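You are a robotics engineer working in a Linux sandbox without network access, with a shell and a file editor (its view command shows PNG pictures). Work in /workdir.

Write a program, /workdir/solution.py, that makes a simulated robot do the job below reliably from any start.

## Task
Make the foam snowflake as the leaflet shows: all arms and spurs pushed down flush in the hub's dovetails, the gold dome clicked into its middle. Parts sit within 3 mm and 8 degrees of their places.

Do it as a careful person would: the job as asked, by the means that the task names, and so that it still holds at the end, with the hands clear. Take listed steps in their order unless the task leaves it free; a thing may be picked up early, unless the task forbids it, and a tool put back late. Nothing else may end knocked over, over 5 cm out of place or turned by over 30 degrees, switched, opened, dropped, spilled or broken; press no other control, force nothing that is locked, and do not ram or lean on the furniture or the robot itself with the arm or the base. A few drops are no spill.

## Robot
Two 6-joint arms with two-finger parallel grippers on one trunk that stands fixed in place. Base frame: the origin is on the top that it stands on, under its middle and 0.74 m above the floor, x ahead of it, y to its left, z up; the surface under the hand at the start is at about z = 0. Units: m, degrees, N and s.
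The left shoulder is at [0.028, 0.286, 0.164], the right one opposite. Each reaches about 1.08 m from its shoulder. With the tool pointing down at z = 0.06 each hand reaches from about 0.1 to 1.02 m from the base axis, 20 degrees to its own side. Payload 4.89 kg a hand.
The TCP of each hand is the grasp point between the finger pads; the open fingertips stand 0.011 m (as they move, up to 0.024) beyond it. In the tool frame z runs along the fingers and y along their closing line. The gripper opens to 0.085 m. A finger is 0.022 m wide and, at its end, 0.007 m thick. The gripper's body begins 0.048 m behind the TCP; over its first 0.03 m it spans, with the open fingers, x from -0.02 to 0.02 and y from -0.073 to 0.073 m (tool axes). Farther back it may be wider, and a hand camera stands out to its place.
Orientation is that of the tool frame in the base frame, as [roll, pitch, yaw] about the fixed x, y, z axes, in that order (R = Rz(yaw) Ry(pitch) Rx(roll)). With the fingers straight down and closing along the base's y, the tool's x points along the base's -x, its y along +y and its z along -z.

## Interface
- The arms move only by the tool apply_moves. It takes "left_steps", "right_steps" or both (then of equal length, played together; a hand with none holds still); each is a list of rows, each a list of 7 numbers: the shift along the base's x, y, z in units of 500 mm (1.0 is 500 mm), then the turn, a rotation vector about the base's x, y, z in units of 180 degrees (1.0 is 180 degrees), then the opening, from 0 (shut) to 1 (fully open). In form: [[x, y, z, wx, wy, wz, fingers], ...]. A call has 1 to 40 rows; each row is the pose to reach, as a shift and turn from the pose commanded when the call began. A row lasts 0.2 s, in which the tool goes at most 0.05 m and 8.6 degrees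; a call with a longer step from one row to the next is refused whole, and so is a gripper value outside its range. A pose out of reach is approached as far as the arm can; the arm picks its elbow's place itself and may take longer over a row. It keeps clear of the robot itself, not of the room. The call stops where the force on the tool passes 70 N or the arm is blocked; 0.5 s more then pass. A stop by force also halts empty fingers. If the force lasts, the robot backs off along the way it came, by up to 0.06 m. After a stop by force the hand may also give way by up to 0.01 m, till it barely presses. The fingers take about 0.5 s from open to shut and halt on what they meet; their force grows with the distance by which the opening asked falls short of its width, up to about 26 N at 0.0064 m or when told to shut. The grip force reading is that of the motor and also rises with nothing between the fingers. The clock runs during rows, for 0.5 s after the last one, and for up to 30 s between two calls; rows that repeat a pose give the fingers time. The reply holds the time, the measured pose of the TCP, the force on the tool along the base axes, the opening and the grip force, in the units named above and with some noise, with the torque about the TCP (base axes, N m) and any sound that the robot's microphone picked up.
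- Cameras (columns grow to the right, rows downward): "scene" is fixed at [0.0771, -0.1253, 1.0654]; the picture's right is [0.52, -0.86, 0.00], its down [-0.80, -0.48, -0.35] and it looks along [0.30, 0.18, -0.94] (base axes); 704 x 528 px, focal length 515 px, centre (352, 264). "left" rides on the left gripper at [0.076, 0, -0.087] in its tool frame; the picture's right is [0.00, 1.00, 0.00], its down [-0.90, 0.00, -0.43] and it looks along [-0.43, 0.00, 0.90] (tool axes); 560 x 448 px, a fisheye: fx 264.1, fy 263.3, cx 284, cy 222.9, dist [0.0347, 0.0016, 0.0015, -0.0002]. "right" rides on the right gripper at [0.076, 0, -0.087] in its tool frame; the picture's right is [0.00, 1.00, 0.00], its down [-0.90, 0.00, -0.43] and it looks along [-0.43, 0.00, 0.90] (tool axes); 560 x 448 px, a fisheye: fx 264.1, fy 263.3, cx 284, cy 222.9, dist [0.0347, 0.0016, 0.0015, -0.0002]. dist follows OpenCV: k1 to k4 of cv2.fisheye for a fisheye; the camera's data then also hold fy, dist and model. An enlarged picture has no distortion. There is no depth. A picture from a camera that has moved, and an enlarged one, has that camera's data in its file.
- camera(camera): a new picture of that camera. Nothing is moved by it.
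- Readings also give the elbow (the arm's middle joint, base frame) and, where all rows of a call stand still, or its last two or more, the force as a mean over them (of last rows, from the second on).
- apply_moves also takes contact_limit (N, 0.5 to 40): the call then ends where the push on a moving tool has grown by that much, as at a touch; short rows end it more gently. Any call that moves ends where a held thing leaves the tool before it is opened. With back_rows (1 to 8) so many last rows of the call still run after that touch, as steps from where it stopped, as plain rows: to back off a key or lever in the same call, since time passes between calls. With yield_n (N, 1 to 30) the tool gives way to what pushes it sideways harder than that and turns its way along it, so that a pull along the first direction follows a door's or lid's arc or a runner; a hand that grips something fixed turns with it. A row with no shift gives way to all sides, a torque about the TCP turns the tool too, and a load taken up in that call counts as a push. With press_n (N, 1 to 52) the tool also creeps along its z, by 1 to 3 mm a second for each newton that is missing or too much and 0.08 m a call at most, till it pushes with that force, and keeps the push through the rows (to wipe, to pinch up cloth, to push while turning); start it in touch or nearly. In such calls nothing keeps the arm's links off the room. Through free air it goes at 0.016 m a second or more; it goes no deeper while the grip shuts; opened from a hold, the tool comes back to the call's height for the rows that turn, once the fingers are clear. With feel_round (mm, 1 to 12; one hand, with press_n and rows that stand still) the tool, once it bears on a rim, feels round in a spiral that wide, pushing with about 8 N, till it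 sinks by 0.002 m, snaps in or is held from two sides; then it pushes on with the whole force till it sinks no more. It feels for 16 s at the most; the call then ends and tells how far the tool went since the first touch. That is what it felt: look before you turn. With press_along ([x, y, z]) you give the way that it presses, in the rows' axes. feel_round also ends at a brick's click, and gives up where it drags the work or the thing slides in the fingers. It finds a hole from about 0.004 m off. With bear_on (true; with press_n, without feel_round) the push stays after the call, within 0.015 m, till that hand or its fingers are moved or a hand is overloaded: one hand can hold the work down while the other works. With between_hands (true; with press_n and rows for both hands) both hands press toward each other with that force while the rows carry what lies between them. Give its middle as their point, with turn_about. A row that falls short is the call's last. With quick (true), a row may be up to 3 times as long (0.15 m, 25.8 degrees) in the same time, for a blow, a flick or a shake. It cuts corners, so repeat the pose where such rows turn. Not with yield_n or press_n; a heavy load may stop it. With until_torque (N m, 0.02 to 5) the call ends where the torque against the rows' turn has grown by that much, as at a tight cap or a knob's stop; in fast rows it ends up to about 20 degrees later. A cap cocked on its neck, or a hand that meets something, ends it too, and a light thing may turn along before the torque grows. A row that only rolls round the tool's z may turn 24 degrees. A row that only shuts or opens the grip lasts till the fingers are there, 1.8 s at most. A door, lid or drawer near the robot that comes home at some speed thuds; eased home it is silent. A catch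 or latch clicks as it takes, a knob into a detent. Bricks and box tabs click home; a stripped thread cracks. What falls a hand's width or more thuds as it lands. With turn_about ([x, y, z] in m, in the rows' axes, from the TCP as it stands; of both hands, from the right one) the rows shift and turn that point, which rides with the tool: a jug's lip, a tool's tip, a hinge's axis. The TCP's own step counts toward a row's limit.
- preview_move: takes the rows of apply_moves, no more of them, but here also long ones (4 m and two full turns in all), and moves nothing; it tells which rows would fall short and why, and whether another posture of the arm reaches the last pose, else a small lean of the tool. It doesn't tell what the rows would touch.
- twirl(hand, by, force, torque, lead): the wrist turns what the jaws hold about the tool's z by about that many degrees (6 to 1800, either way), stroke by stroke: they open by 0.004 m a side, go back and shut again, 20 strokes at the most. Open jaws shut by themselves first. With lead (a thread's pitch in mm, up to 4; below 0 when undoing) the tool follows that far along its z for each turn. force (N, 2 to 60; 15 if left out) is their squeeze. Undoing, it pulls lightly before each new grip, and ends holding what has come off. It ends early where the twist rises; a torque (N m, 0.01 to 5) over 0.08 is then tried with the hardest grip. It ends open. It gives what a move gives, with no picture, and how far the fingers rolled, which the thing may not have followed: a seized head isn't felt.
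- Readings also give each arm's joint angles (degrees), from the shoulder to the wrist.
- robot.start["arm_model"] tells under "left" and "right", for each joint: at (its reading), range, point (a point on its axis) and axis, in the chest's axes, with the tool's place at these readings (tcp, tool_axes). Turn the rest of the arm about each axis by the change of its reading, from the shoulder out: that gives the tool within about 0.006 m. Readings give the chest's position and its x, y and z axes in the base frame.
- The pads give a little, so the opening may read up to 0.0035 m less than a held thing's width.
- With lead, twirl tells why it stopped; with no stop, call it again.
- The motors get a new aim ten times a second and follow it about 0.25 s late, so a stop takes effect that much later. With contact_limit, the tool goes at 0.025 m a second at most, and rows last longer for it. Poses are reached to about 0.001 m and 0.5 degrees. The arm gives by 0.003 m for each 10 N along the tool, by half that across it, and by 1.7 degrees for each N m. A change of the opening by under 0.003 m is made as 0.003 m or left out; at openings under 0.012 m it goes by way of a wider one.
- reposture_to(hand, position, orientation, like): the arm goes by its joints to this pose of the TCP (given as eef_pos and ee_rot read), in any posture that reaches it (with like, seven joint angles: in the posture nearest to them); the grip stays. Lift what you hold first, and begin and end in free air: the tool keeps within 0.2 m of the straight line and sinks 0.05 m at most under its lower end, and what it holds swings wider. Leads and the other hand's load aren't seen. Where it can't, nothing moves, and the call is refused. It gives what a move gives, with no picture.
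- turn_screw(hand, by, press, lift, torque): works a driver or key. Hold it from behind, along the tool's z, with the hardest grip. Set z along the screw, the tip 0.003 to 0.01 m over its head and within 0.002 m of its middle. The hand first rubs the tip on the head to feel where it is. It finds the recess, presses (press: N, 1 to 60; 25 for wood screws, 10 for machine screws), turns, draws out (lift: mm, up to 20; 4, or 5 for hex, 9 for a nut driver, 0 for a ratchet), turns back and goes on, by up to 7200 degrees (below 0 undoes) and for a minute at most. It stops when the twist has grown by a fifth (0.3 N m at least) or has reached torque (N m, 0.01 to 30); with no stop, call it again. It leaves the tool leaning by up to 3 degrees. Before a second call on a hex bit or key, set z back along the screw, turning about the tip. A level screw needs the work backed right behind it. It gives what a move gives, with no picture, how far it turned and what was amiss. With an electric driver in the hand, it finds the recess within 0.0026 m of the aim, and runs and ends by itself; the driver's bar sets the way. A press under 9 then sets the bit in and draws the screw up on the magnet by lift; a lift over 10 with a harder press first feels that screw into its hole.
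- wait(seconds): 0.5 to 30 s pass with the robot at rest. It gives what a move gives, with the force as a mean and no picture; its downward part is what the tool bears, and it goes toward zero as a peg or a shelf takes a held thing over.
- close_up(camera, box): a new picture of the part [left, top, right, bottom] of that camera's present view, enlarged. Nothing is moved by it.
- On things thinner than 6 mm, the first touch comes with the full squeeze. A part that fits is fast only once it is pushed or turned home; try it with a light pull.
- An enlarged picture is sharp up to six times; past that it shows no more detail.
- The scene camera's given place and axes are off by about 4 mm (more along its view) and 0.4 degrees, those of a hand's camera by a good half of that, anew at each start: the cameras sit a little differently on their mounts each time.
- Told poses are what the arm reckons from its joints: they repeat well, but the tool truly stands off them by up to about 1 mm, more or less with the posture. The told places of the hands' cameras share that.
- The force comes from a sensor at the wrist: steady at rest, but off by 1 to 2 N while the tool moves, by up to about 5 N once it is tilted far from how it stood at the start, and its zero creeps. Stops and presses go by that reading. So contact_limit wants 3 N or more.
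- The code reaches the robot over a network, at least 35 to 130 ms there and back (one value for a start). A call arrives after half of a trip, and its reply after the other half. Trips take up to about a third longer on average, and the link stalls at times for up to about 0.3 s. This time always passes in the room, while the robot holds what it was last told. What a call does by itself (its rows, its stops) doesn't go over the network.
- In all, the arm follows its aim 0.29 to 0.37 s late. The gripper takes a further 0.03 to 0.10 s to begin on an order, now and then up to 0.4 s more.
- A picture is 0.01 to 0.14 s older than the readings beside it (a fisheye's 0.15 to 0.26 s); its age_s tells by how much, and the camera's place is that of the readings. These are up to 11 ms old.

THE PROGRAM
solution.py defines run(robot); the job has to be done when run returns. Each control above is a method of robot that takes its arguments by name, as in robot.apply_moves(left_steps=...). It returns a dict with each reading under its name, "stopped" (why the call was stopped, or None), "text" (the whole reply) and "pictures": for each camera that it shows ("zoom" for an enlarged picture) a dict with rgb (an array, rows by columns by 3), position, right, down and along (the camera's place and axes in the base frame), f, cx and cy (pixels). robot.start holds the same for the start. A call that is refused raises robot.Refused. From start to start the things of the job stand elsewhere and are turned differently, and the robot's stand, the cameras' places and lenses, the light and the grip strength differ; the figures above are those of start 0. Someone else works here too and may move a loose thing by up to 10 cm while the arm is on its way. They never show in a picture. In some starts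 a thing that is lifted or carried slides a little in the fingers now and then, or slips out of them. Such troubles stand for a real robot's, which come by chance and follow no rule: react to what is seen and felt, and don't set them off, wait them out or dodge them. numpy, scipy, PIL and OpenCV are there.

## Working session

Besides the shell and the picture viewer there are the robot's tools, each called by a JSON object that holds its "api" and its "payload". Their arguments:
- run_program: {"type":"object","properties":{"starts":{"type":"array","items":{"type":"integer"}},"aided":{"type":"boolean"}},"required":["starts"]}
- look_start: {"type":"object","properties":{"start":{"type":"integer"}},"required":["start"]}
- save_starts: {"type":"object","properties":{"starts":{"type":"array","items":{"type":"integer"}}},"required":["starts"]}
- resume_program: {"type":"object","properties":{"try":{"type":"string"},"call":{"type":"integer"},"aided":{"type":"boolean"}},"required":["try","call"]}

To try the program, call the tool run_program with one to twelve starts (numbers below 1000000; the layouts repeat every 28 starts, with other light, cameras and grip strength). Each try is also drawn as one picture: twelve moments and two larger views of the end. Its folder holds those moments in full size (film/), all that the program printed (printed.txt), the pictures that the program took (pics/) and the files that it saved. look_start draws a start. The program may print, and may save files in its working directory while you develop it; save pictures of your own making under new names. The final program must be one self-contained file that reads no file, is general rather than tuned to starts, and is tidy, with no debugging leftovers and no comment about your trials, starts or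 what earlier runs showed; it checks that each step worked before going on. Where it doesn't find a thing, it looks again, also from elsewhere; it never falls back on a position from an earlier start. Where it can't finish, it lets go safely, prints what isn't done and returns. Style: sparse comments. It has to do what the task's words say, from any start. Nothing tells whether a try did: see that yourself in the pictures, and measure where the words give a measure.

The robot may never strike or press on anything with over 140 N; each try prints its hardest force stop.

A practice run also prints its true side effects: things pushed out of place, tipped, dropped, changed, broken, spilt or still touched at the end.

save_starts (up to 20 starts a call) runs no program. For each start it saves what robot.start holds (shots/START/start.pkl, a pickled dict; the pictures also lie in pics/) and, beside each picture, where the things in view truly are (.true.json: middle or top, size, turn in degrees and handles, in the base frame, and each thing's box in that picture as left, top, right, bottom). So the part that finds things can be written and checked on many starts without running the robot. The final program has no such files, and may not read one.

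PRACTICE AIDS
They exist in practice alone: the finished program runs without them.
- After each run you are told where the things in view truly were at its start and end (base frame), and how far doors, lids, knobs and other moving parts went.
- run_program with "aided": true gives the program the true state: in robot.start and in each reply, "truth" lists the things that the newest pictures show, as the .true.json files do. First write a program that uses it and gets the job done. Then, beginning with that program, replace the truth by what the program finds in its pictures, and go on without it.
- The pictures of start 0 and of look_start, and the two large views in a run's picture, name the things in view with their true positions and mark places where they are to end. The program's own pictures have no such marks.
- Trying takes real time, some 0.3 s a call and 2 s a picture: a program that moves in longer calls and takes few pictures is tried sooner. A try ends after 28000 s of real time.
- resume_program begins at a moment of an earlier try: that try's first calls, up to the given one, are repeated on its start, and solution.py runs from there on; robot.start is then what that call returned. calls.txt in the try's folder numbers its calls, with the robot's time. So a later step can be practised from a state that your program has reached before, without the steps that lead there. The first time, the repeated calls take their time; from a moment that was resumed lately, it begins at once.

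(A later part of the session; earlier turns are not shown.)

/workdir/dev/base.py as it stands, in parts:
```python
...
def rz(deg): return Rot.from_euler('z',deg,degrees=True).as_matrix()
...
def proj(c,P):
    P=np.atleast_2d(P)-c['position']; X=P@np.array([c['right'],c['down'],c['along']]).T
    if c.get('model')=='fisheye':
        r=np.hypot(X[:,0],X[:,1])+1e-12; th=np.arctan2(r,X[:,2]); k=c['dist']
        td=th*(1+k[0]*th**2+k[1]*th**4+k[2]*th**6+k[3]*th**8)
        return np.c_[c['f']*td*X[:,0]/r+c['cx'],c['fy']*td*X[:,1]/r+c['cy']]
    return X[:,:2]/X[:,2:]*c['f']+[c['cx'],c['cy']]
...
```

{"api": "run_program", "payload": {"starts": [9], "aided": true}}

```text
start 9: the program ran to its end; ended at 55 s after 48 calls; force stops 0; side effects: none; picture: runs/004_start9/film.png
truly, at the start (base frame, m): snowflake arm middle [0.29, 0.361, 0.022], turned 97.0 degrees; snowflake spur middle [0.339, 0.149, 0.022], turned 68.0 degrees; snowflake arm middle [0.219, -0.107, 0.022], turned -80.0 degrees; snowflake spur middle [0.174, 0.081, 0.01], turned 117.0 degrees; snowflake arm middle [0.17, 0.256, 0.01], turned 65.0 degrees; snowflake spur middle [0.236, 0.013, 0.022], turned -98.0 degrees; snowflake arm middle [0.358, -0.142, 0.022], turned 154.0 degrees; snowflake spur middle [0.317, -0.282, 0.022], turned -80.0 degrees; snowflake arm middle [0.479, 0.323, 0.022], turned 170.0 degrees; snowflake spur middle [0.506, 0.082, 0.022], turned -119.0 degrees; snowflake arm middle [0.443, -0.316, 0.022], turned -31.0 degrees; snowflake spur middle [0.201, -0.297, 0.008], turned 94.0 degrees; centre dome middle [0.539, -0.331, 0.028], turned -99.0 degrees; snowflake leaflet middle [0.636, -0.02, 0.145], turned -90.0 degrees; snowflake kit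 board middle [0.479, -0.02, 0.012], turned -90.0 degrees; snowflake hub middle [0.377, -0.02, 0.022], turned -90.0 degrees
truly, at the end (base frame, m): snowflake arm middle [0.29, 0.361, 0.022], turned 97.0 degrees; snowflake spur middle [0.339, 0.149, 0.022], turned 68.0 degrees; snowflake arm middle [0.219, -0.107, 0.022], turned -80.0 degrees; snowflake spur middle [0.174, 0.081, 0.01], turned 117.0 degrees; snowflake arm middle [0.17, 0.256, 0.01], turned 65.0 degrees; snowflake spur middle [0.236, 0.013, 0.022], turned -98.0 degrees; snowflake arm middle [0.358, -0.142, 0.022], turned 154.0 degrees; snowflake spur middle [0.317, -0.282, 0.022], turned -80.0 degrees; snowflake arm middle [0.479, 0.323, 0.022], turned 170.0 degrees; snowflake spur middle [0.506, 0.082, 0.022], turned -119.0 degrees; snowflake arm middle [0.443, -0.316, 0.022], turned -31.0 degrees; snowflake spur middle [0.201, -0.297, 0.008], turned 94.0 degrees; centre dome middle [0.539, -0.331, 0.028], turned -99.0 degrees; snowflake hub middle [0.377, -0.02, 0.022], turned -90.0 degrees; snowflake kit board middle [0.479, -0.02, 0.012], turned -90.0 degrees; snowflake leaflet middle [0.636, -0.02, 0.145], turned -90.0 degrees
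short': 'row 2, 3, 4 (row 2: joint 6 at its end (1 is at the shoulder); short by 0.001 m and 7.0 degrees; no clear posture reaches the last pose from here)', 'truth': [{'name': 'snowflake arm', 'centre': [0.29, 0.361, 0.022], 'size': [0.1, 0.054, 0.02], 'yaw': 97.0, 'tilt': 0, 'foot_top_z': [0.012, 0.032]}, {'name': 'snowflake spur', 'centre': [0.339, 0.149, 0.022], 'size': [0.054, 0.016, 0.02], 'yaw': 68.0, 'tilt': 0, 'foot_top_z': [0.012, 0.032]}, {'name': 'snowflake arm', 'centre': [0.219, -0.107, 0.022], 'size': [0.1, 0.054, 0.02], 'yaw': -80.0, 'tilt': 0, 'foot_top_z': [0.012, 0.032]}, {'name': 'snowflake spur', 'centre': [0.174, 0.081, 0.01], 'size': [0.054, 0.016, 0.02], 'yaw': 117.0, 'tilt': 0, 'foot_top_z': [0.0, 0.02]}, {'name': 'snowflake arm', 'centre': [0.17, 0.256, 0.01], 'size': [0.1, 0.054, 0.02], 'yaw': 65.0, 'tilt': 0, 'foot_top_z': [0.0, 0.02]}, {'name': 'snowflake spur', 'centre': [0.236, 0.013, 0.022], 'size': [0.054, 0.016, 0.02], 'yaw': -98.0, 'tilt': 0, 'foot_top_z': [0.012, 0.032]}, {'name': 'snowflake arm', 'centre': [0.358, -0.142, 0.022], 'size': [0.1, 0.054, 0.02], 'yaw': 154.0, 'tilt': 0, 'foot_top_z': [0.012, 0.032]}, {'name': 'snowflake spur', 'centre': [0.317, -0.282, 0.022], 'size': [0.054, 0.016, 0.02], 'yaw': -80.0, 'tilt': 0, 'foot_top_z': [0.012, 0.032]}, {'name': 'snowflake arm', 'centre': [0.479, 0.323, 0.022], 'size': [0.1, 0.054, 0.02], 'yaw': 170.0, 'tilt': 0, 'foot_top_z': [0.012, 0.032]}, {'name': 'snowflake spur', 'centre': [0.506, 0.082, 0.022], 'size': [0.054, 0.016, 0.02], 'yaw': -119.0, 'tilt': 0, 'foot_top_z': [0.012, 0.032]}, {'name': 'snowflake arm', 'centre': [0.443, -0.316, 0.022], 'size': [0.1, 0.054, 0.02], 'yaw': -31.0, 'tilt': 0, 'foot_top_z': [0.012, 0.032]}, {'name': 'snowflake spur', 'centre': [0.201, -0.297,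 0.008], 'size': [0.054, 0.016, 0.02], 'yaw': 94.0, 'tilt': 90, 'foot_top_z': [-0.002, 0.019]}, {'name': 'centre dome', 'centre': [0.539, -0.331, 0.028], 'size': [0.044, 0.044, 0.032], 'yaw': -99.0, 'tilt': 0, 'foot_top_z': [0.012, 0.044]}, {'name': 'snowflake hub', 'centre': [0.377, -0.02, 0.022], 'size': [0.111, 0.111, 0.02], 'yaw': -90.0, 'tilt': 0, 'foot_top_z': [0.012, 0.032]}, {'name': 'snowflake kit board', 'centre': [0.479, -0.02, 0.012], 'size': [0.82, 0.52, 0.023], 'yaw': -90.0, 'tilt': 0, 'foot_top_z': [0.0, 0.023]}, {'name': 'snowflake leaflet', 'centre': [0.636, -0.02, 0.145], 'size': [0.42, 0.193, 0.265], 'yaw': -90.0, 'tilt': 0, 'foot_top_z': [0.012, 0.277]}], 'pictures': {}}
```

```bash
cd /workdir/runs/004_start9; cut -c1-260 printed.txt | head -64 | grep -v '^left_' | awk 'NR<=6 || NR>16' | cut -c1-230 | head -48; ls pics | wc -l; cat > /workdir/dev/mont.py <<'EOF'
import sys,cv2,numpy as np
def mont(files,out,cols=3,w=640,h=500):
    ims=[]
    for f in files:
        im=cv2.imread(f) if isinstance(f,str) else f
        s=min(w/im.shape[1],h/im.shape[0]); im=cv2.resize(im,None,fx=s,fy=s,interpolation=cv2.INTER_AREA if s<1 else cv2.INTER_CUBIC)
        c=np.zeros((h,w,3),np.uint8); c[:im.shape[0],:im.shape[1]]=im[:h,:w]
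        if isinstance(f,str): cv2.putText(c,f.split('/')[-1][:-4],(4,16),0,.55,(0,255,255),1,cv2.LINE_AA)
        ims.append(c)
    while len(ims)%cols: ims.append(np.zeros_like(ims[0]))
    cv2.imwrite(out,np.vstack([np.hstack(ims[i:i+cols]) for i in range(0,len(ims),cols)]))
if __name__=='__main__':
    mont(sys.argv[5:],sys.argv[1],int(sys.argv[2]),int(sys.argv[3]),int(sys.argv[4]))
EOF
python3 ../../dev/mont.py /tmp/a.png 3 560 448 hubf0.png hubz0.png hubz2.png armz0.png spurz0.png domez2.png grip0.png grip0.2.png gripz.png
```

```text
go left t 2.1 rt 1.4 [0.4501, 0.42, 0.3602] [-180.0, 0.0, -179.9] F [0.1, -0.4, -0.2] T [0.07, 0.0, 0.01] gap 0.0853 0.1 [-20.1, -17.0, 0.0, 102.4, 85.3, 90.0, -20.0] None []
go right t 3.7 rt 0.9 [0.3996, -0.2496, 0.3296] [180.0, 0.0, -180.0] F [0.2, 0.2, 0.4] T [0.01, 0.01, 0.02] gap 0.0853 0.0 [6.0, -18.7, 0.0, 108.0, 89.3, 90.0, 6.0] None []
go right t 6.7 rt 1.9 [0.409, -0.0203, 0.1214] [180.0, -25.4, 179.8] F [0.4, -0.1, 1.5] T [0.04, -0.02, 0.02] gap 0.0853 0.0 [28.6, 20.6, 0.0, 97.2, 95.2, 78.1, 26.4] None []
snap hubf0 rt 2.2 (448, 560, 3) {'position': array([ 0.3784, -0.0201,  0.232 ]), 'along': array([ 1.4e-03, -5.0e-04, -1.0e+00]), 'f': 264.1, 'cx': 284.0, 'cy': 222.9, 'age_s': 0.165} ['stopped', 'text', 'taken', 'truth', 'pictures
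snap hubz0 rt 1.1 (560, 560, 3) {'position': array([ 0.3784, -0.0201,  0.232 ]), 'along': array([ 1.5e-03, -5.0e-04, -1.0e+00]), 'f': 964.3, 'cx': 279.8, 'cy': 289.4, 'age_s': 0.175} ['stopped', 'text', '3.65 times; it has an f, c
go right t 10.6 rt 2.7 [0.3772, 0.0112, 0.1206] [180.0, -25.5, -90.0] F [0.6, -1.2, -0.6] T [0.14, 0.07, -0.01] gap 0.0853 0.0 [46.9, 23.1, 0.0, 94.7, 98.6, 107.1, -40.2] None []
snap hubz4 rt 1.0 (560, 560, 3) {'position': array([0.3767, 0.0659, 0.2125]), 'along': array([ 0.0016, -0.4335, -0.9012]), 'f': 850.3, 'cx': 279.8, 'cy': 318.5, 'age_s': 0.175} ['stopped', 'text', '3.22 times; it has an f, cx and 
t: 24.8
right_eef_pos: [0.3767, -0.0102, 0.126]
right_ee_rot: [-180.0, 0.2, 90.2]
right_wrist_force: [0.4, -0.1, -0.1]
right_mean force: [0.31, -0.11, 0.04]
right_torque: [0.01, 0.05, -0.01]
right_finger_gap: 0.0853
right_grasp_force: 0.0
right_joint angles: [37.4, 9.9, 0.0, 113.3, 123.0, 90.1, 127.2]
right_elbow: [0.114, -0.37, 0.5829]
right joints allow a turn about the tool's z of: [40.0, -300.0]
chest position: [-0.0, -0.0002, 0.1639]
chest axes: [[1.0, 0.0, 0.0], [0.0, 1.0, 0.0], [0.0, 0.0, 1.0]]
go right t 30.4 rt 2.9 [0.3719, -0.1138, 0.0907] [179.9, -25.7, -116.3] F [0.6, -0.3, -0.6] T [0.04, 0.13, 0.0] gap 0.0853 0.0 [33.7, 14.8, 0.0, 110.7, 102.8, 102.5, -27.5] None []
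snap armf0 rt 1.7 (448, 560, 3) {'position': array([ 0.3587, -0.1412,  0.2017]), 'along': array([-0.0021, -0.0029, -1.    ]), 'f': 264.1, 'cx': 284.0, 'cy': 222.9, 'age_s': 0.176} ['stopped', 'text', 'taken', 'truth', 'pictures']
snap armz0 rt 1.1 (560, 560, 3) {'position': array([ 0.3587, -0.1412,  0.2017]), 'along': array([-0.002 , -0.0029, -1.    ]), 'f': 663.1, 'cx': 281.4, 'cy': 282.7, 'age_s': 0.176} ['stopped', 'text', '2.51 times; it has an f, cx a
go right t 32.9 rt 1.3 [0.354, -0.1492, 0.098] [-179.6, 10.0, -115.9] F [-0.1, 0.4, -0.6] T [-0.05, 0.0, -0.02] gap 0.0853 0.0 [18.6, -7.7, 0.0, 139.6, 139.2, 83.1, -45.0] None []
snap armf1 rt 1.5 (448, 560, 3) {'position': array([ 0.3146, -0.2297,  0.1703]), 'along': array([ 0.2597,  0.5191, -0.8143]), 'f': 264.1, 'cx': 284.0, 'cy': 222.9, 'age_s': 0.163} ['stopped', 'text', 'taken', 'truth', 'pictures']
snap armz1 rt 1.0 (560, 560, 3) {'position': array([ 0.3146, -0.2297,  0.1703]), 'along': array([ 0.2597,  0.519 , -0.8144]), 'f': 649.9, 'cx': 301.1, 'cy': 348.6, 'age_s': 0.173} ['stopped', 'text', '2.46 times; it has an f, cx a
go right t 36.3 rt 1.8 [0.3479, -0.2769, 0.0908] [179.6, -25.3, -170.0] F [0.7, -0.4, 1.5] T [0.08, 0.01, 0.01] gap 0.0853 0.1 [3.7, -0.4, 0.0, 127.6, 101.9, 92.3, -5.7] None []
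snap spurf0 rt 1.6 (448, 560, 3) {'position': array([ 0.3176, -0.2824,  0.2017]), 'along': array([ 0.0018,  0.0058, -1.    ]), 'f': 264.1, 'cx': 284.0, 'cy': 222.9, 'age_s': 0.17} ['stopped', 'text', 'taken', 'truth', 'pictures']
snap spurz0 rt 0.9 (560, 560, 3) {'position': array([ 0.3176, -0.2824,  0.2017]), 'along': array([ 0.0018,  0.0058, -1.    ]), 'f': 1305.7, 'cx': 285.1, 'cy': 289.7, 'age_s': 0.161} ['stopped', 'text', '4.94 times; it has an f, cx
go right t 38.8 rt 1.3 [0.3088, -0.2834, 0.0984] [180.0, 9.8, -170.2] F [0.2, 0.7, -0.3] T [-0.08, 0.02, -0.03] gap 0.0853 0.0 [-1.2, -32.6, 0.0, 153.6, 130.6, 88.1, -10.9] None []
snap spurf1 rt 1.3 (448, 560, 3) {'position': array([ 0.2212, -0.2984,  0.1709]), 'along': array([ 0.569 ,  0.0981, -0.8165]), 'f': 264.1, 'cx': 284.0, 'cy': 222.9, 'age_s': 0.181} ['stopped', 'text', 'taken', 'truth', 'pictures']
snap spurz1 rt 1.1 (560, 560, 3) {'position': array([ 0.2213, -0.2984,  0.171 ]), 'along': array([ 0.569 ,  0.0981, -0.8165]), 'f': 1290.0, 'cx': 261.8, 'cy': 348.9, 'age_s': 0.181} ['stopped', 'text', '4.88 times; it has an f, cx
go right t 41.8 rt 1.7 [0.57, -0.3312, 0.0935] [-179.9, -25.5, 179.9] F [0.3, -0.1, 1.2] T [0.01, -0.03, 0.0] gap 0.0853 0.1 [-4.2, 24.5, 0.0, 95.5, 94.6, 91.9, -3.8] None []
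snap domef0 rt 1.7 (448, 560, 3) {'position': array([ 0.5394, -0.3308,  0.2045]), 'along': array([ 8.0e-04, -1.9e-03, -1.0e+00]), 'f': 264.1, 'cx': 284.0, 'cy': 222.9, 'age_s': 0.178} ['stopped', 'text', 'taken', 'truth', 'picture
snap domez0 rt 1.0 (560, 560, 3) {'position': array([ 0.5394, -0.3308,  0.2045]), 'along': array([ 9.0e-04, -1.9e-03, -1.0e+00]), 'f': 1538.9, 'cx': 279.8, 'cy': 285.3, 'age_s': 0.188} ['stopped', 'text', '5.83 times; it has an f,
go right t 44.3 rt 1.4 [0.5305, -0.3311, 0.1009] [179.8, 10.0, -180.0] F [0.2, 0.1, -0.3] T [-0.02, 0.04, 0.0] gap 0.0853 0.0 [-6.2, 4.1, 0.0, 128.6, 142.6, 88.7, -6.1] None []
snap domef1 rt 1.4 (448, 560, 3) {'position': array([ 0.4415, -0.3314,  0.1732]), 'along': array([ 0.5804,  0.0028, -0.8144]), 'f': 264.1, 'cx': 284.0, 'cy': 222.9, 'age_s': 0.175} ['stopped', 'text', 'taken', 'truth', 'pictures']
snap domez1 rt 0.9 (560, 560, 3) {'position': array([ 0.4415, -0.3314,  0.1732]), 'along': array([ 0.5804,  0.0028, -0.8144]), 'f': 1369.3, 'cx': 282.4, 'cy': 358.1, 'age_s': 0.175} ['stopped', 'text', '5.18 times; it has an f, cx
go right t 46.1 rt 0.9 [0.3971, -0.3309, 0.1309] [-179.9, 32.8, -179.9] F [0.4, 0.5, -1.4] T [-0.06, -0.03, -0.04] gap 0.0853 0.0 [-13.2, -28.0, 0.0, 159.2, 163.3, 83.0, -11.2] None []
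snap domef2 rt 1.3 (448, 560, 3) {'position': array([ 0.2866, -0.3306,  0.163 ]), 'along': array([ 0.8504, -0.001 , -0.5261]), 'f': 264.1, 'cx': 284.0, 'cy': 222.9, 'age_s': 0.183} ['stopped', 'text', 'taken', 'truth', 'pictures']
snap domez2 rt 1.0 (560, 560, 3) {'position': array([ 0.2868, -0.3306,  0.1631]), 'along': array([ 0.8498, -0.001 , -0.527 ]), 'f': 2089.0, 'cx': 283.8, 'cy': 161.9, 'age_s': 0.16} ['stopped', 'text', '7.91 times; it has an f, cx 
go right t 48.2 rt 1.1 [0.3599, -0.3, 0.201] [-180.0, -0.3, -179.9] F [0.2, 0.2, -0.1] T [-0.02, 0.05, -0.01] gap 0.0853 0.1 [-2.7, -25.5, 0.0, 130.9, 105.2, 90.0, -2.8] None []
go right t 50.6 rt 1.5 [0.3598, -0.3001, 0.2009] [-180.0, -0.3, -179.9] F [-0.2, 0.3, 0.1] T [-0.04, -0.02, -0.01] gap 0.0 17.2 [-2.7, -25.5, 0.0, 130.9, 105.1, 90.0, -2.8] None []
snap grip0 rt 1.4 (448, 560, 3) {'position': array([ 0.2851, -0.3   ,  0.288 ]), 'along': array([ 4.267e-01,  6.000e-04, -9.044e-01]), 'f': 264.1, 'cx': 284.0, 'cy': 222.9, 'age_s': 0.166} ['stopped', 'text', 'taken', 'truth', 'pi
go right t 52.6 rt 1.0 [0.3598, -0.3001, 0.2009] [-180.0, -0.3, -179.9] F [-0.4, 0.1, 0.0] T [-0.01, -0.03, -0.01] gap 0.0168 0.1 [-2.7, -25.5, 0.0, 130.9, 105.1, 90.0, -2.8] None []
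64
```

View /tmp/a.png

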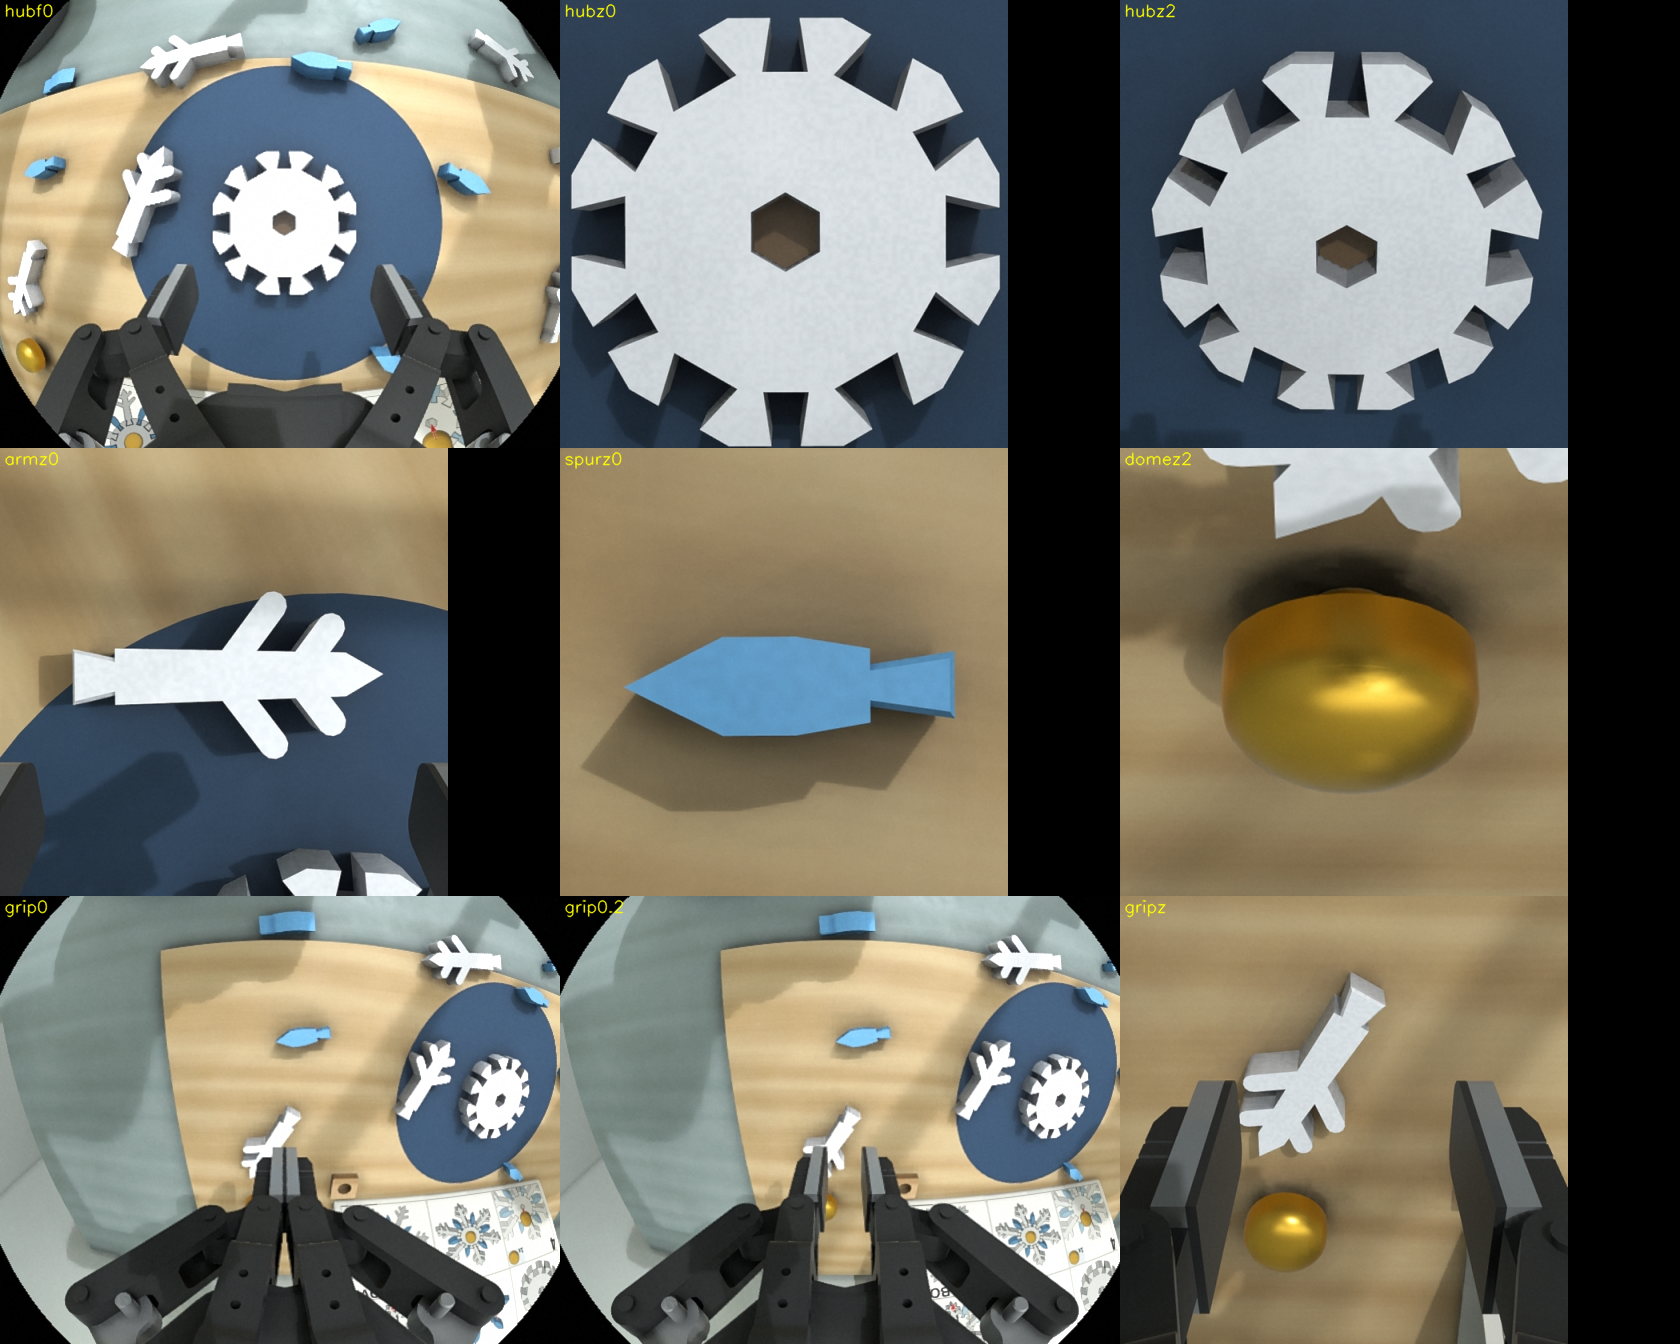

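```bash
cd /workdir; cat > dev/rect.py <<'EOF'
import sys; sys.path.insert(0,'/workdir/dev')
from base import *
def rect(c,cen,yaw,x0,x1,y0,y1,s,grid=5):
    xs=np.arange(x0,x1,1/s); ys=np.arange(y1,y0,-1/s)
    X,Y=np.meshgrid(xs,ys); P=np.c_[X.ravel(),Y.ravel(),0*X.ravel()]/1000@rz(yaw).T+cen
    u=(proj(c,P)-.5).astype(np.float32).reshape(*X.shape,2)
    im=cv2.remap(c['rgb'][:,:,::-1],u[...,0],u[...,1],cv2.INTER_CUBIC)
    o=im.copy()
    for g in range(int(np.ceil(x0/grid))*grid,int(x1)+1,grid):
        cv2.line(o,(int(round((g-x0)*s)),0),(int(round((g-x0)*s)),9999),(0,0,255),1); cv2.putText(im,str(g),(int((g-x0)*s)+2,12),0,.4,(0,255,255))
    for g in range(int(np.ceil(y0/grid))*grid,int(y1)+1,grid):
        cv2.line(o,(0,int(round((y1-g)*s))),(9999,int(round((y1-g)*s))),(0,0,255),1); cv2.putText(im,str(g),(2,int((y1-g)*s)-2),0,.4,(0,255,255))
    return cv2.addWeighted(im,.8,o,.2,0)
if __name__=='__main__':
    d='runs/004_start9/'
    L=lambda n:pickle.load(open(d+n+'.pkl','rb'))
    a=rect(L('hubz0'),np.array([.377,-.02,.032]),0,-15,60,-15,60,10)
    b=rect(L('armz0'),np.array([.358,-.142,.032]),154,-55,55,-31,31,12)
    c=rect(L('spurz0'),np.array([.317,-.282,.032]),-80,-30,30,-12,12,22)
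    W=np.zeros((1290,2080,3),np.uint8); W[:750,:750]=a; W[:b.shape[0],755:755+b.shape[1]]=b; W[755:755+c.shape[0],:c.shape[1]]=c
    e=cv2.resize(L('spurz1')['rgb'][:,:,::-1],None,fx=.93,fy=.93); W[760:760+e.shape[0],1400:1400+e.shape[1]]=e
    cv2.imwrite('/tmp/a.png',W)
EOF
python3 dev/rect.py
```

```text
(no output)
```

View /tmp/a.png

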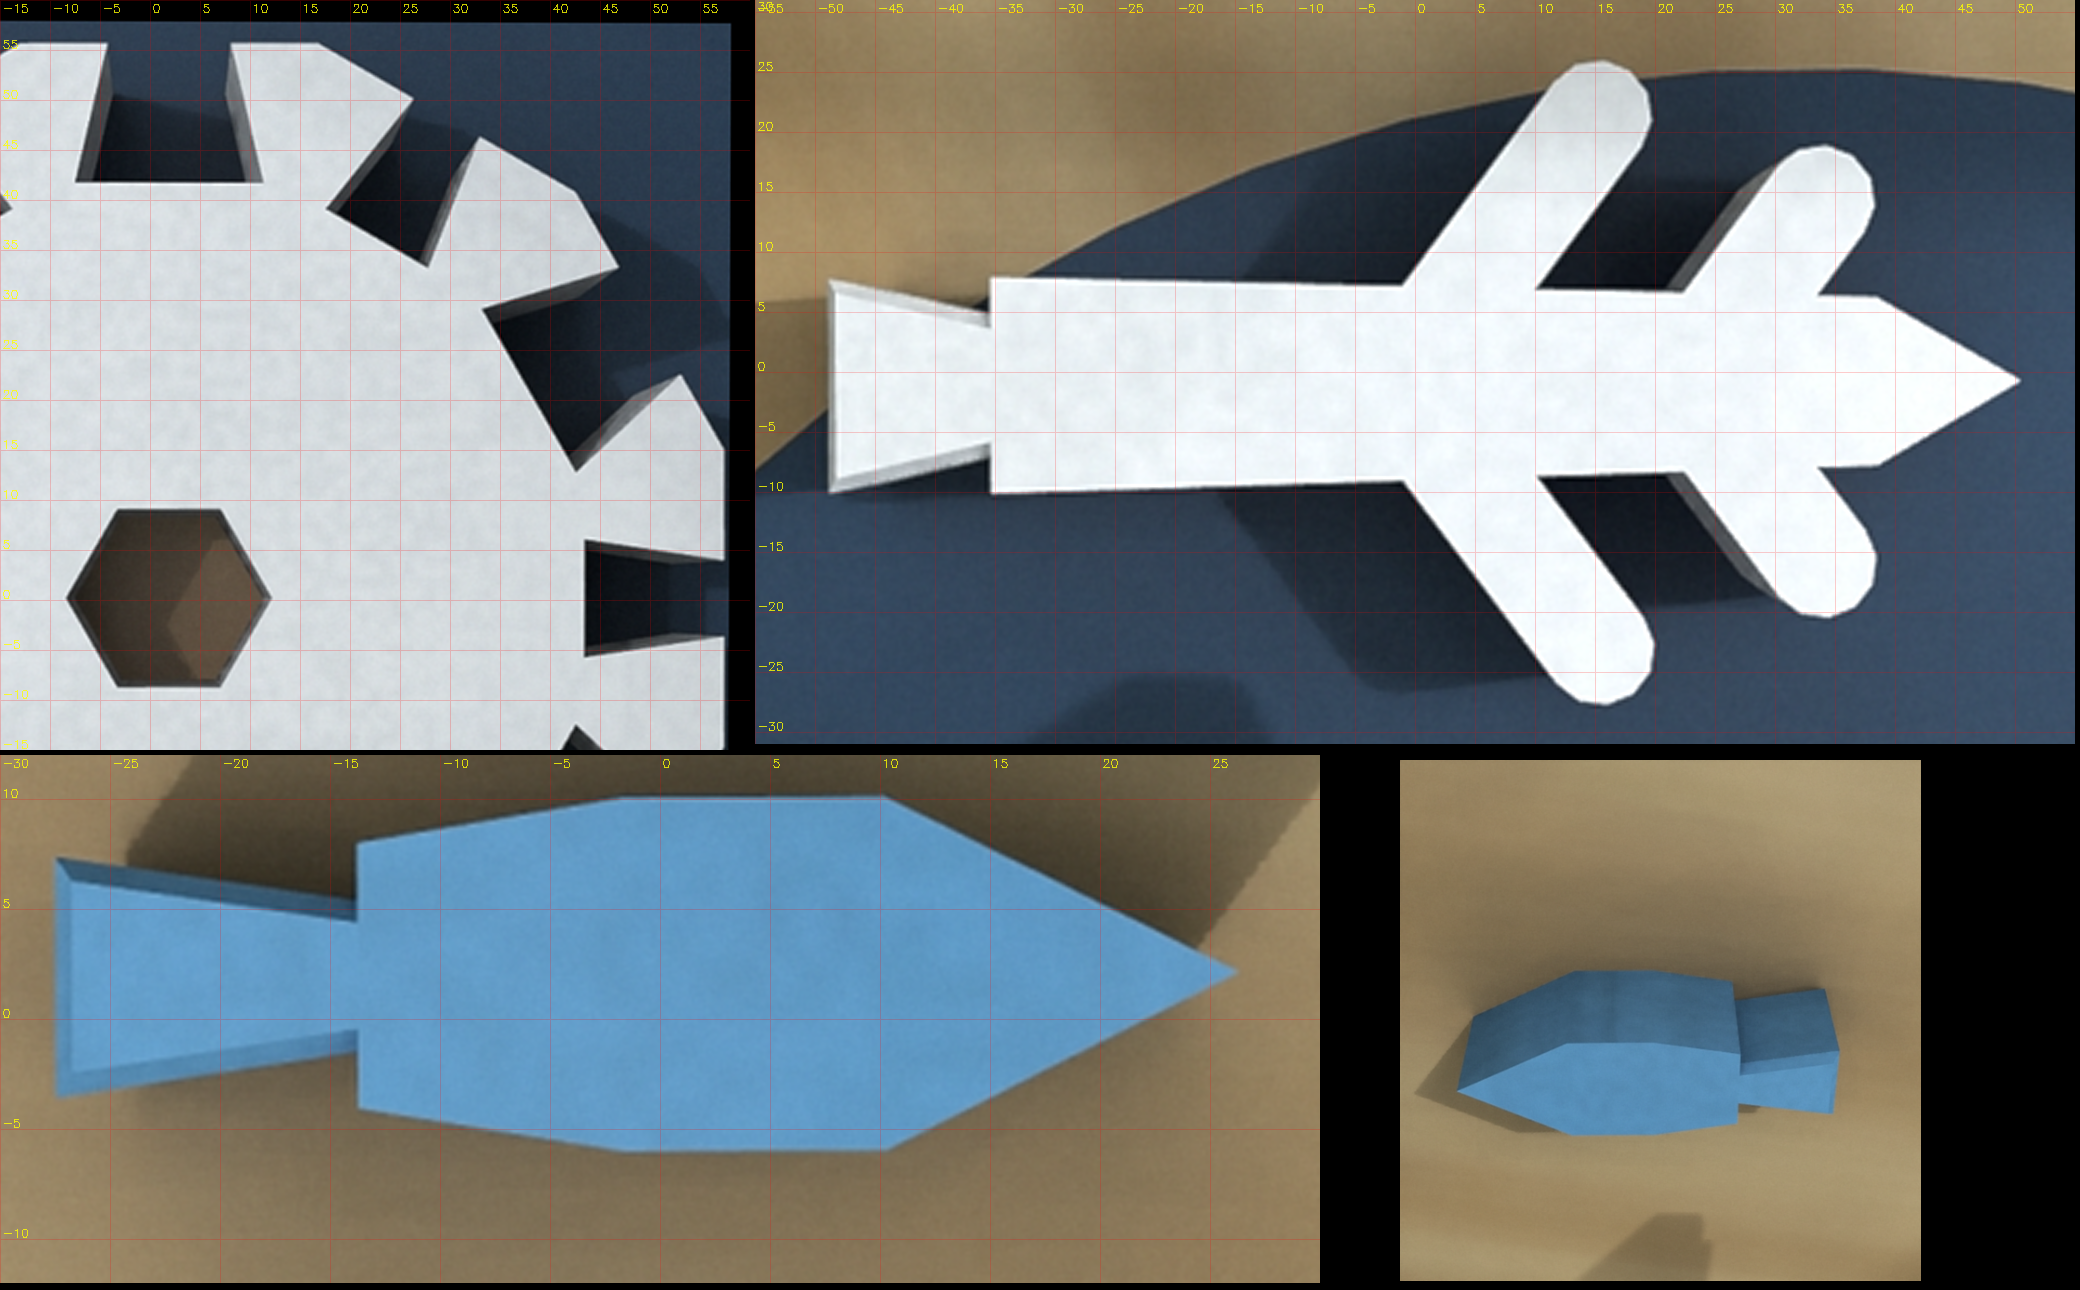

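```bash
mkdir -p /workdir/src; cd /workdir; cat > src/a_geom.py <<'EOF'
"""Assembles the foam snowflake: spurs, then arms, then the dome, guided by the hand cameras."""
import cv2
import numpy as np
from scipy import ndimage
from scipy.spatial.transform import Rotation

MM = 0.001
THICK = 20 * MM
BOARD = 12 * MM
HUB_RIM = 55.5 * MM
HANDS = ("left", "right")


# ---------------------------------------------------------------- poses (4x4 matrices)

def pose(rot=None, pos=(0, 0, 0)):
    m = np.eye(4)
    if rot is not None:
        m[:3, :3] = rot
    m[:3, 3] = pos
    return m


def shift(x=0.0, y=0.0, z=0.0):
    return pose(None, (x, y, z))


def turn(axis, degrees):
    return pose(Rotation.from_euler(axis, degrees, degrees=True).as_matrix())


def twist(v):
    return pose(Rotation.from_rotvec(v[3:]).as_matrix(), v[:3])


def untwist(m):
    return np.r_[m[:3, 3], Rotation.from_matrix(m[:3, :3]).as_rotvec()]


def inv(m):
    return pose(m[:3, :3].T, -m[:3, :3].T @ m[:3, 3])


def apply(m, pts):
    return np.asarray(pts) @ m[:3, :3].T + m[:3, 3]


def unit(v):
    return v / (np.linalg.norm(v, axis=-1, keepdims=True) + 1e-12)


def heading(m):
    return np.degrees(np.arctan2(m[1, 0], m[0, 0]))


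def tilt(m):
    return np.degrees(np.arccos(np.clip(m[2, 2], -1, 1)))


def level(x, y, z, yaw):
    return shift(x, y, z) @ turn("z", yaw)


def gap_between(a, b):
    """Distance (m) and angle (degrees) between two poses."""
    d = untwist(inv(a) @ b)
    return np.linalg.norm(d[:3]), np.degrees(np.linalg.norm(d[3:]))


def spread(shift_mm, turn_deg):
    """Standard deviations of a pose along and about its own axes."""
    return np.r_[np.broadcast_to(shift_mm, 3) * MM, np.radians(np.broadcast_to(turn_deg, 3))]


# ---------------------------------------------------------------- shapes

class Prism:
    """A flat part: an outline (mm) extruded about z = 0. `cap` is the outline of its faces where bevelled."""
    CELL = 0.2 * MM
    BEVEL = 2.0 * MM

    def __init__(self, outline, cap=None, hole=None, half=THICK / 2):
        self.half = half
        self.outline = np.array(outline, float) * MM
        rings = [(self.outline, self.outline if cap is None else np.array(cap, float) * MM)]
        if hole is not None:
            rings.append((np.array(hole, float)[::-1] * MM,) * 2)
        self.lo = np.r_[self.outline.min(0), -half]
        self.hi = np.r_[self.outline.max(0), half]
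        self.middle = (self.lo + self.hi) / 2
        self.hull = np.array([[*p, z] for p in self.outline for z in (-half, half)])
        self._make_field([ring for ring, _ in rings])
        self._make_edges(rings)

    def _make_field(self, rings):
        self.origin = self.lo[:2] - 30 * MM
        size = np.ceil((self.hi[:2] + 30 * MM - self.origin) / self.CELL).astype(int)
        mask = np.zeros(size[::-1], np.uint8)
        cv2.fillPoly(mask, [np.round((r - self.origin) / self.CELL * 16).astype(np.int32) for r in rings], 1, shift=4)
        inner = cv2.distanceTransform(mask, cv2.DIST_L2, 5)
        self.field = (cv2.distanceTransform(1 - mask, cv2.DIST_L2, 5) - np.maximum(inner - 1, 0)) * self.CELL

    def _make_edges(self, rings):
        rows = []

        def add(a, b, face1, face2):
            length = np.linalg.norm(b - a)
            if length > 1.5 * MM:
                count = max(1, int((length - MM) / (1.3 * MM)))
                for s in 0.5 * MM + (np.arange(count) + 0.5) / count * (length - MM):
                    rows.append([a + (b - a) * s / length, (b - a) / length, face1, face2])

        for ring, cap in rings:
            along = unit(np.roll(ring, -1, 0) - ring)
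            side = np.c_[along[:, 1], -along[:, 0], np.zeros(len(ring))]
            inset = np.linalg.norm(cap - ring, axis=1) > 0
            for i in range(len(ring)):
                j = (i + 1) % len(ring)
                for up in (-1, 1):
                    top, face = np.array([0, 0, up]), side[i]
                    if inset[i] and inset[j]:
                        face = unit(side[i] * self.BEVEL + top * (side[i, :2] @ (ring[i] - cap[i])))
                        z = up * (self.half - self.BEVEL)
                        add(np.r_[ring[i], z], np.r_[ring[j], z], face, side[i])
                    add(np.r_[cap[i], up * self.half], np.r_[cap[j], up * self.half], top, face)
                z = self.half - self.BEVEL * inset[i]
                if side[i] @ side[i - 1] < 0.92:
                    add(np.r_[ring[i], -z], np.r_[ring[i], z], side[i], side[i - 1])
        self.points, self.tangents, self.face1, self.face2 = np.array(rows, float).transpose(1, 0, 2)

    def distance(self, pts):
        """Signed distance from the surface, valid up to 30 mm."""
        cell = np.rint((pts[..., :2] - self.origin) / self.CELL).astype(int)
        flat = self.field[np.clip(cell[..., 1], 0, self.field.shape[0] - 1),
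                          np.clip(cell[..., 0], 0, self.field.shape[1] - 1)]
        return np.maximum(flat, np.abs(pts[..., 2]) - self.half)

    def edges(self, eye):
        """Edge points and tangents that face a camera at `eye`."""
        sight = unit(eye - self.points)
        one, two = (sight * self.face1).sum(1), (sight * self.face2).sum(1)
        keep = (np.maximum(one, two) > 0.03) & ~((np.minimum(one, two) > 0) & (np.minimum(one, two) < 0.03))
        return self.points[keep], self.tangents[keep]


def hides(shape, at, pts, eye):
    """Which of the points does the shape, at pose `at`, hide from the eye?"""
    back = inv(at)
    start = apply(back, pts)
    ray = unit(apply(back, eye) - start) + 1e-9
    a, b = (shape.lo - start) / ray, (shape.hi - start) / ray
    near, far = np.maximum(np.minimum(a, b).max(1), 0.5 * MM), np.maximum(a, b).min(1)
    hit = far > near
    steps = near[hit, None] + (far - near)[hit, None] * np.linspace(0.02, 0.98, 20)
    hit[hit] = (shape.distance(start[hit, None] + ray[hit, None] * steps[..., None]) < -0.1 * MM).any(1)
    return hit


def mirrored(half):
    """A counter-clockwise outline from its upper half, given from tail to tip."""
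    return [(x, -y) for x, y in half] + list(half[-2::-1])


def dovetailed(tail, bevel, body):
    length, end, neck = tail
    side, back = bevel
    return Prism(mirrored([(-length, end), (0, neck)] + body),
                 mirrored([(back - length, end - side - back * (end - neck) / length), (0, neck - side)] + body))


def twig(root, centre):
    """A round-ended branch of an arm's outline."""
    arc = np.radians(TWIG_ANGLE + np.linspace(90, -90, 7))
    return [root[0], *(centre + 4.5 * np.c_[np.cos(arc), np.sin(arc)]).tolist(), root[1]]


def hub_shape():
    outline = []
    for k in range(12):
        floor, mouth = SLOTS[k % 2]
        tooth = [(55.5, -mouth), (41.5, -floor), (41.5, floor), (55.5, mouth), (55.5, 55.5 * np.tan(np.pi / 12))]
        outline += list(np.array(tooth) @ turn("z", 30 * k)[:2, :2].T)
    return Prism(outline, hole=[10.2 * turn("z", 60 * k)[:2, 0] for k in range(6)])


def box_shape(x, y, z):
    return Prism([(-x, -y), (x, -y), (x, y), (-x, y)], half=z * MM)


TWIG_ANGLE = 52
SLOTS = ((5.85, 3.8), (9.35, 6.15))
# Arms and spurs have their origin between the shoulders and x towards the tip.
SHAPES = {
    "hub": hub_shape(),
    "spur": dovetailed((13.7, 5.5, 3.45), (1.0, 0.7), [(0, 6), (12, 8), (24, 8), (40, 0)]),
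    "arm": dovetailed((13.7, 8.95, 5.85), (1.0, 0.7),
                      [(0, 9), *twig([(34.4, 8.07), (45.5, 7.77)], (50.7, 22.3)),
                       *twig([(57.7, 7.44), (68.9, 7.14)], (69.3, 15.1)), (74, 7), (86, 0)]),
}
EOF
cat > src/b_view.py <<'EOF'


# ---------------------------------------------------------------- pictures and model fitting

class View:
    """A picture with its camera; `mount` corrects the camera's told pose."""

    def __init__(self, pic, mount=None, blockers=()):
        self.pic = pic
        self.rgb = np.ascontiguousarray(pic["rgb"][..., :3])
        self.size = np.array(self.rgb.shape[1::-1])
        axes = Rotation.from_matrix(np.column_stack([pic["right"], pic["down"], pic["along"]])).as_matrix()
        self.told = pose(axes, pic["position"])
        self.place(np.eye(4) if mount is None else mount)
        self.focal = np.array([pic["f"], pic.get("fy", pic["f"])])
        self.centre = np.array([pic["cx"], pic["cy"]]) - 0.5
        self.fisheye = pic.get("model") == "fisheye"
        self.blockers = list(blockers)
        self._smooth = {}

    def place(self, mount):
        self.at = self.told @ mount
        self.eye = self.at[:3, 3]

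    def project(self, pts):
        p = (np.asarray(pts) - self.eye) @ self.at[:3, :3]
        if not self.fisheye:
            return p[..., :2] / np.maximum(p[..., 2:], 1e-3) * self.focal + self.centre
        r = np.linalg.norm(p[..., :2], axis=-1, keepdims=True) + 1e-12
        angle = np.arctan2(r, p[..., 2:])
        bent = angle * np.polyval([*self.pic["dist"][::-1], 1], angle ** 2)
        return p[..., :2] / r * bent * self.focal + self.centre

    def inside(self, uv, margin=3):
        return ((uv >= margin) & (uv <= self.size - 1 - margin)).all(-1)

    def pixels_per_m(self, point):
        return self.focal[0] / np.linalg.norm(point - self.eye)

    def smooth(self, sigma):
        if sigma not in self._smooth:
            self._smooth[sigma] = cv2.GaussianBlur(self.rgb.astype(np.float32), (0, 0), sigma)
        return self._smooth[sigma]

    def sample(self, uv, sigma=0.8):
        uv = np.asarray(uv, np.float32)
        return cv2.remap(self.smooth(sigma), uv[..., 0], uv[..., 1], cv2.INTER_LINEAR, borderMode=cv2.BORDER_REPLICATE)

    def visible_edges(self, shape, at, others=()):
        pts, tangents = shape.edges(apply(inv(at), self.eye))
        world = apply(at, pts)
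        keep = self.inside(self.project(world))
        for other in [(shape, at), *others, *self.blockers]:
            keep[keep] = ~hides(*other, world[keep], self.eye)
        return pts[keep], tangents[keep]

    def find_edges(self, at, pts, tangents, reach):
        """Looks across each model edge for colour steps: pixels, normals, and each step's offset and strength."""
        uv = self.project(apply(at, pts))
        along = unit(self.project(apply(at, pts + tangents * 0.2 * MM)) - uv)
        normal = np.c_[-along[:, 1], along[:, 0]]
        step = max(1.0, reach / 12)
        offsets = np.arange(-np.ceil(reach / step) - 2, np.ceil(reach / step) + 3) * step
        line = uv[:, None] + normal[:, None] * offsets[:, None]
        sigma = 0.8 if step < 1.5 else 1.6
        rails = [self.sample(line + along[:, None] * side * 2 * step, sigma) for side in (-1, 0, 1)]
        profile = sum(rails) / 3
        slope = np.linalg.norm(profile[:, 2:] - profile[:, :-2], axis=2)
        across = np.linalg.norm(rails[2] - rails[0], axis=2)[:, 2:-2] / 2
        before, peak, after = slope[:, :-2], slope[:, 1:-1], slope[:, 2:]
        strength = np.where((peak > before) & (peak >= after) & (across < 0.6 * peak), peak, 0)
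        fine = 0.5 * (after - before) / np.maximum(2 * peak - before - after, 1e-6)
        return uv, normal, offsets[2:-2] + np.clip(fine, -0.5, 0.5) * step, np.clip((strength - 4) / 26, 0, 1)


def match_edges(offset, weight, expected, width):
    """For each edge point the best colour step near its expected offset, with a robust weight."""
    merit = weight / (1 + ((offset - expected[:, None]) / width) ** 2) ** 2
    best = merit.argmax(1)
    rows = np.arange(len(best))
    return offset[rows, best], merit[rows, best]


def fit(view, shape, at, reaches, prior=None, others=()):
    """Moves a shape until its edges meet the picture's. `reaches` are search distances in mm, coarse to fine,
    `prior` is a pose with its spread. Returns the pose and the share of its edges that were found."""
    anchor, sigma = prior or (at, spread(30, 40))
    scale = view.pixels_per_m(apply(at, shape.middle))
    for reach in reaches:
        pts, tangents = view.visible_edges(shape, at, others)
        if len(pts) < 20:
            return at, 0.0
        if reach > 1:
            pts, tangents = pts[::2], tangents[::2]
        reach = max(reach * MM * scale, 2.5)
        uv, normal, offset, weight = view.find_edges(at, pts, tangents, reach)

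        def moved(m):
            return ((view.project(apply(m, pts)) - uv) * normal).sum(1)

        jac = np.column_stack([moved(at @ twist(d)) for d in np.eye(6) * 1e-5]) / 1e-5
        for width in reach * np.array([1, 0.7, 0.5, 0.35, 0.35]):
            now = moved(at)
            found, merit = match_edges(offset, weight, now, width)
            w = merit / (0.5 * width + 1) ** 2
            lhs = jac.T @ (jac * w[:, None]) + np.diag(sigma ** -2.0)
            rhs = jac.T @ (w * (found - now)) - untwist(inv(anchor) @ at) / sigma ** 2
            at = at @ twist(np.linalg.solve(lhs, rhs))
    return at, support(view, shape, at, others)


def support(view, shape, at, others=()):
    """The share of a shape's visible edges that the picture shows."""
    pts, tangents = view.visible_edges(shape, at, others)
    if len(pts) < 20:
        return 0.0
    _, _, offset, weight = view.find_edges(at, pts, tangents, 3)
    return float((np.minimum(weight * 4, 1) * (np.abs(offset) < 1.3)).max(1).mean())
EOF
cat > dev/lib.py <<'EOF'
import sys,glob,pickle,time,json
sys.path.insert(0,'/workdir/dev')
for _f in sorted(glob.glob('/workdir/src/*.py')): exec(compile(open(_f).read(),_f,'exec'))
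from mont import mont
np.set_printoptions(precision=2,suppress=True,linewidth=160)
def L(f): return pickle.load(open(f,'rb'))
def draw(view,items,s=1,others=()):
    im=cv2.resize(view.rgb[:,:,::-1],None,fx=s,fy=s,interpolation=cv2.INTER_CUBIC)
    for k,(shape,at) in enumerate(items):
        o=[x for j,x in enumerate(items) if j!=k]+list(others)
        pts,t=view.visible_edges(shape,at,o)
        if len(pts)==0: continue
        uv,n,off,w=view.find_edges(at,pts,t,3)
        ok=((w>.1)&(abs(off)<1.3)).any(1)
        for p,g in zip(uv,ok): cv2.circle(im,tuple(np.round(((p+.5)*s-.5)*16).astype(int).tolist()),20,(0,200,0) if g else (0,0,255),-1,cv2.LINE_AA,4)
    return im
def pp(m): 
    return f"{m[:3,3]*1000} rpy {Rotation.from_matrix(m[:3,:3]).as_euler('xyz',degrees=True)}"
EOF
cat > dev/t1.py <<'EOF'
exec(open('/workdir/dev/lib.py').read())
d='runs/004_start9/'
ims=[]
for n,k,at in [(f'hubz{i}','hub',level(.377,-.02,.022,0)) for i in range(5)]+[(f'armz{i}','arm',level(.358,-.142,.022,154)@shift(-.036)) for i in range(2)]+[(f'spurz{i}','spur',level(.317,-.282,.022,-80)@shift(-.013)) for i in range(2)]:
    v=View(L(d+n+'.pkl')); t=time.time()
    m,s=fit(v,SHAPES[k],at,[5,3,1.5,.7,.3])
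    print(n,pp(m),'%.2f'%s,'%.2fs'%(time.time()-t))
    ims.append(draw(v,[(SHAPES[k],m)]))
mont([ims[i] for i in (0,2,5,6,7,8)],'/tmp/a.png',3,560,560)
EOF
python3 dev/t1.py
```

```text
hubz0 [378.86 -19.77  22.21] rpy [-0.02 -0.12 -0.03] 0.81 0.05s
hubz1 [376.88 -18.69  22.1 ] rpy [-0.03  0.02 -0.03] 0.82 0.04s
hubz2 [378.55 -19.66  22.46] rpy [ 0.01 -0.14 -0.01] 0.91 0.04s
hubz3 [376.74 -18.99  22.47] rpy [0.04 0.07 0.01] 0.89 0.04s
hubz4 [377.8  -21.45  22.66] rpy [-0.19 -0.07 -0.03] 0.90 0.04s
armz0 [ 390.36 -156.58   22.31] rpy [ -0.08  -0.04 154.27] 0.99 0.02s
armz1 [ 390.05 -157.24   23.16] rpy [ -0.28   0.1  154.21] 0.83 0.03s
spurz0 [ 316.6  -268.19   22.42] rpy [  0.23  -0.69 -79.75] 1.00 0.02s
spurz1 [ 316.08 -268.32   22.92] rpy [  0.09   0.11 -79.59] 0.75 0.02s
```

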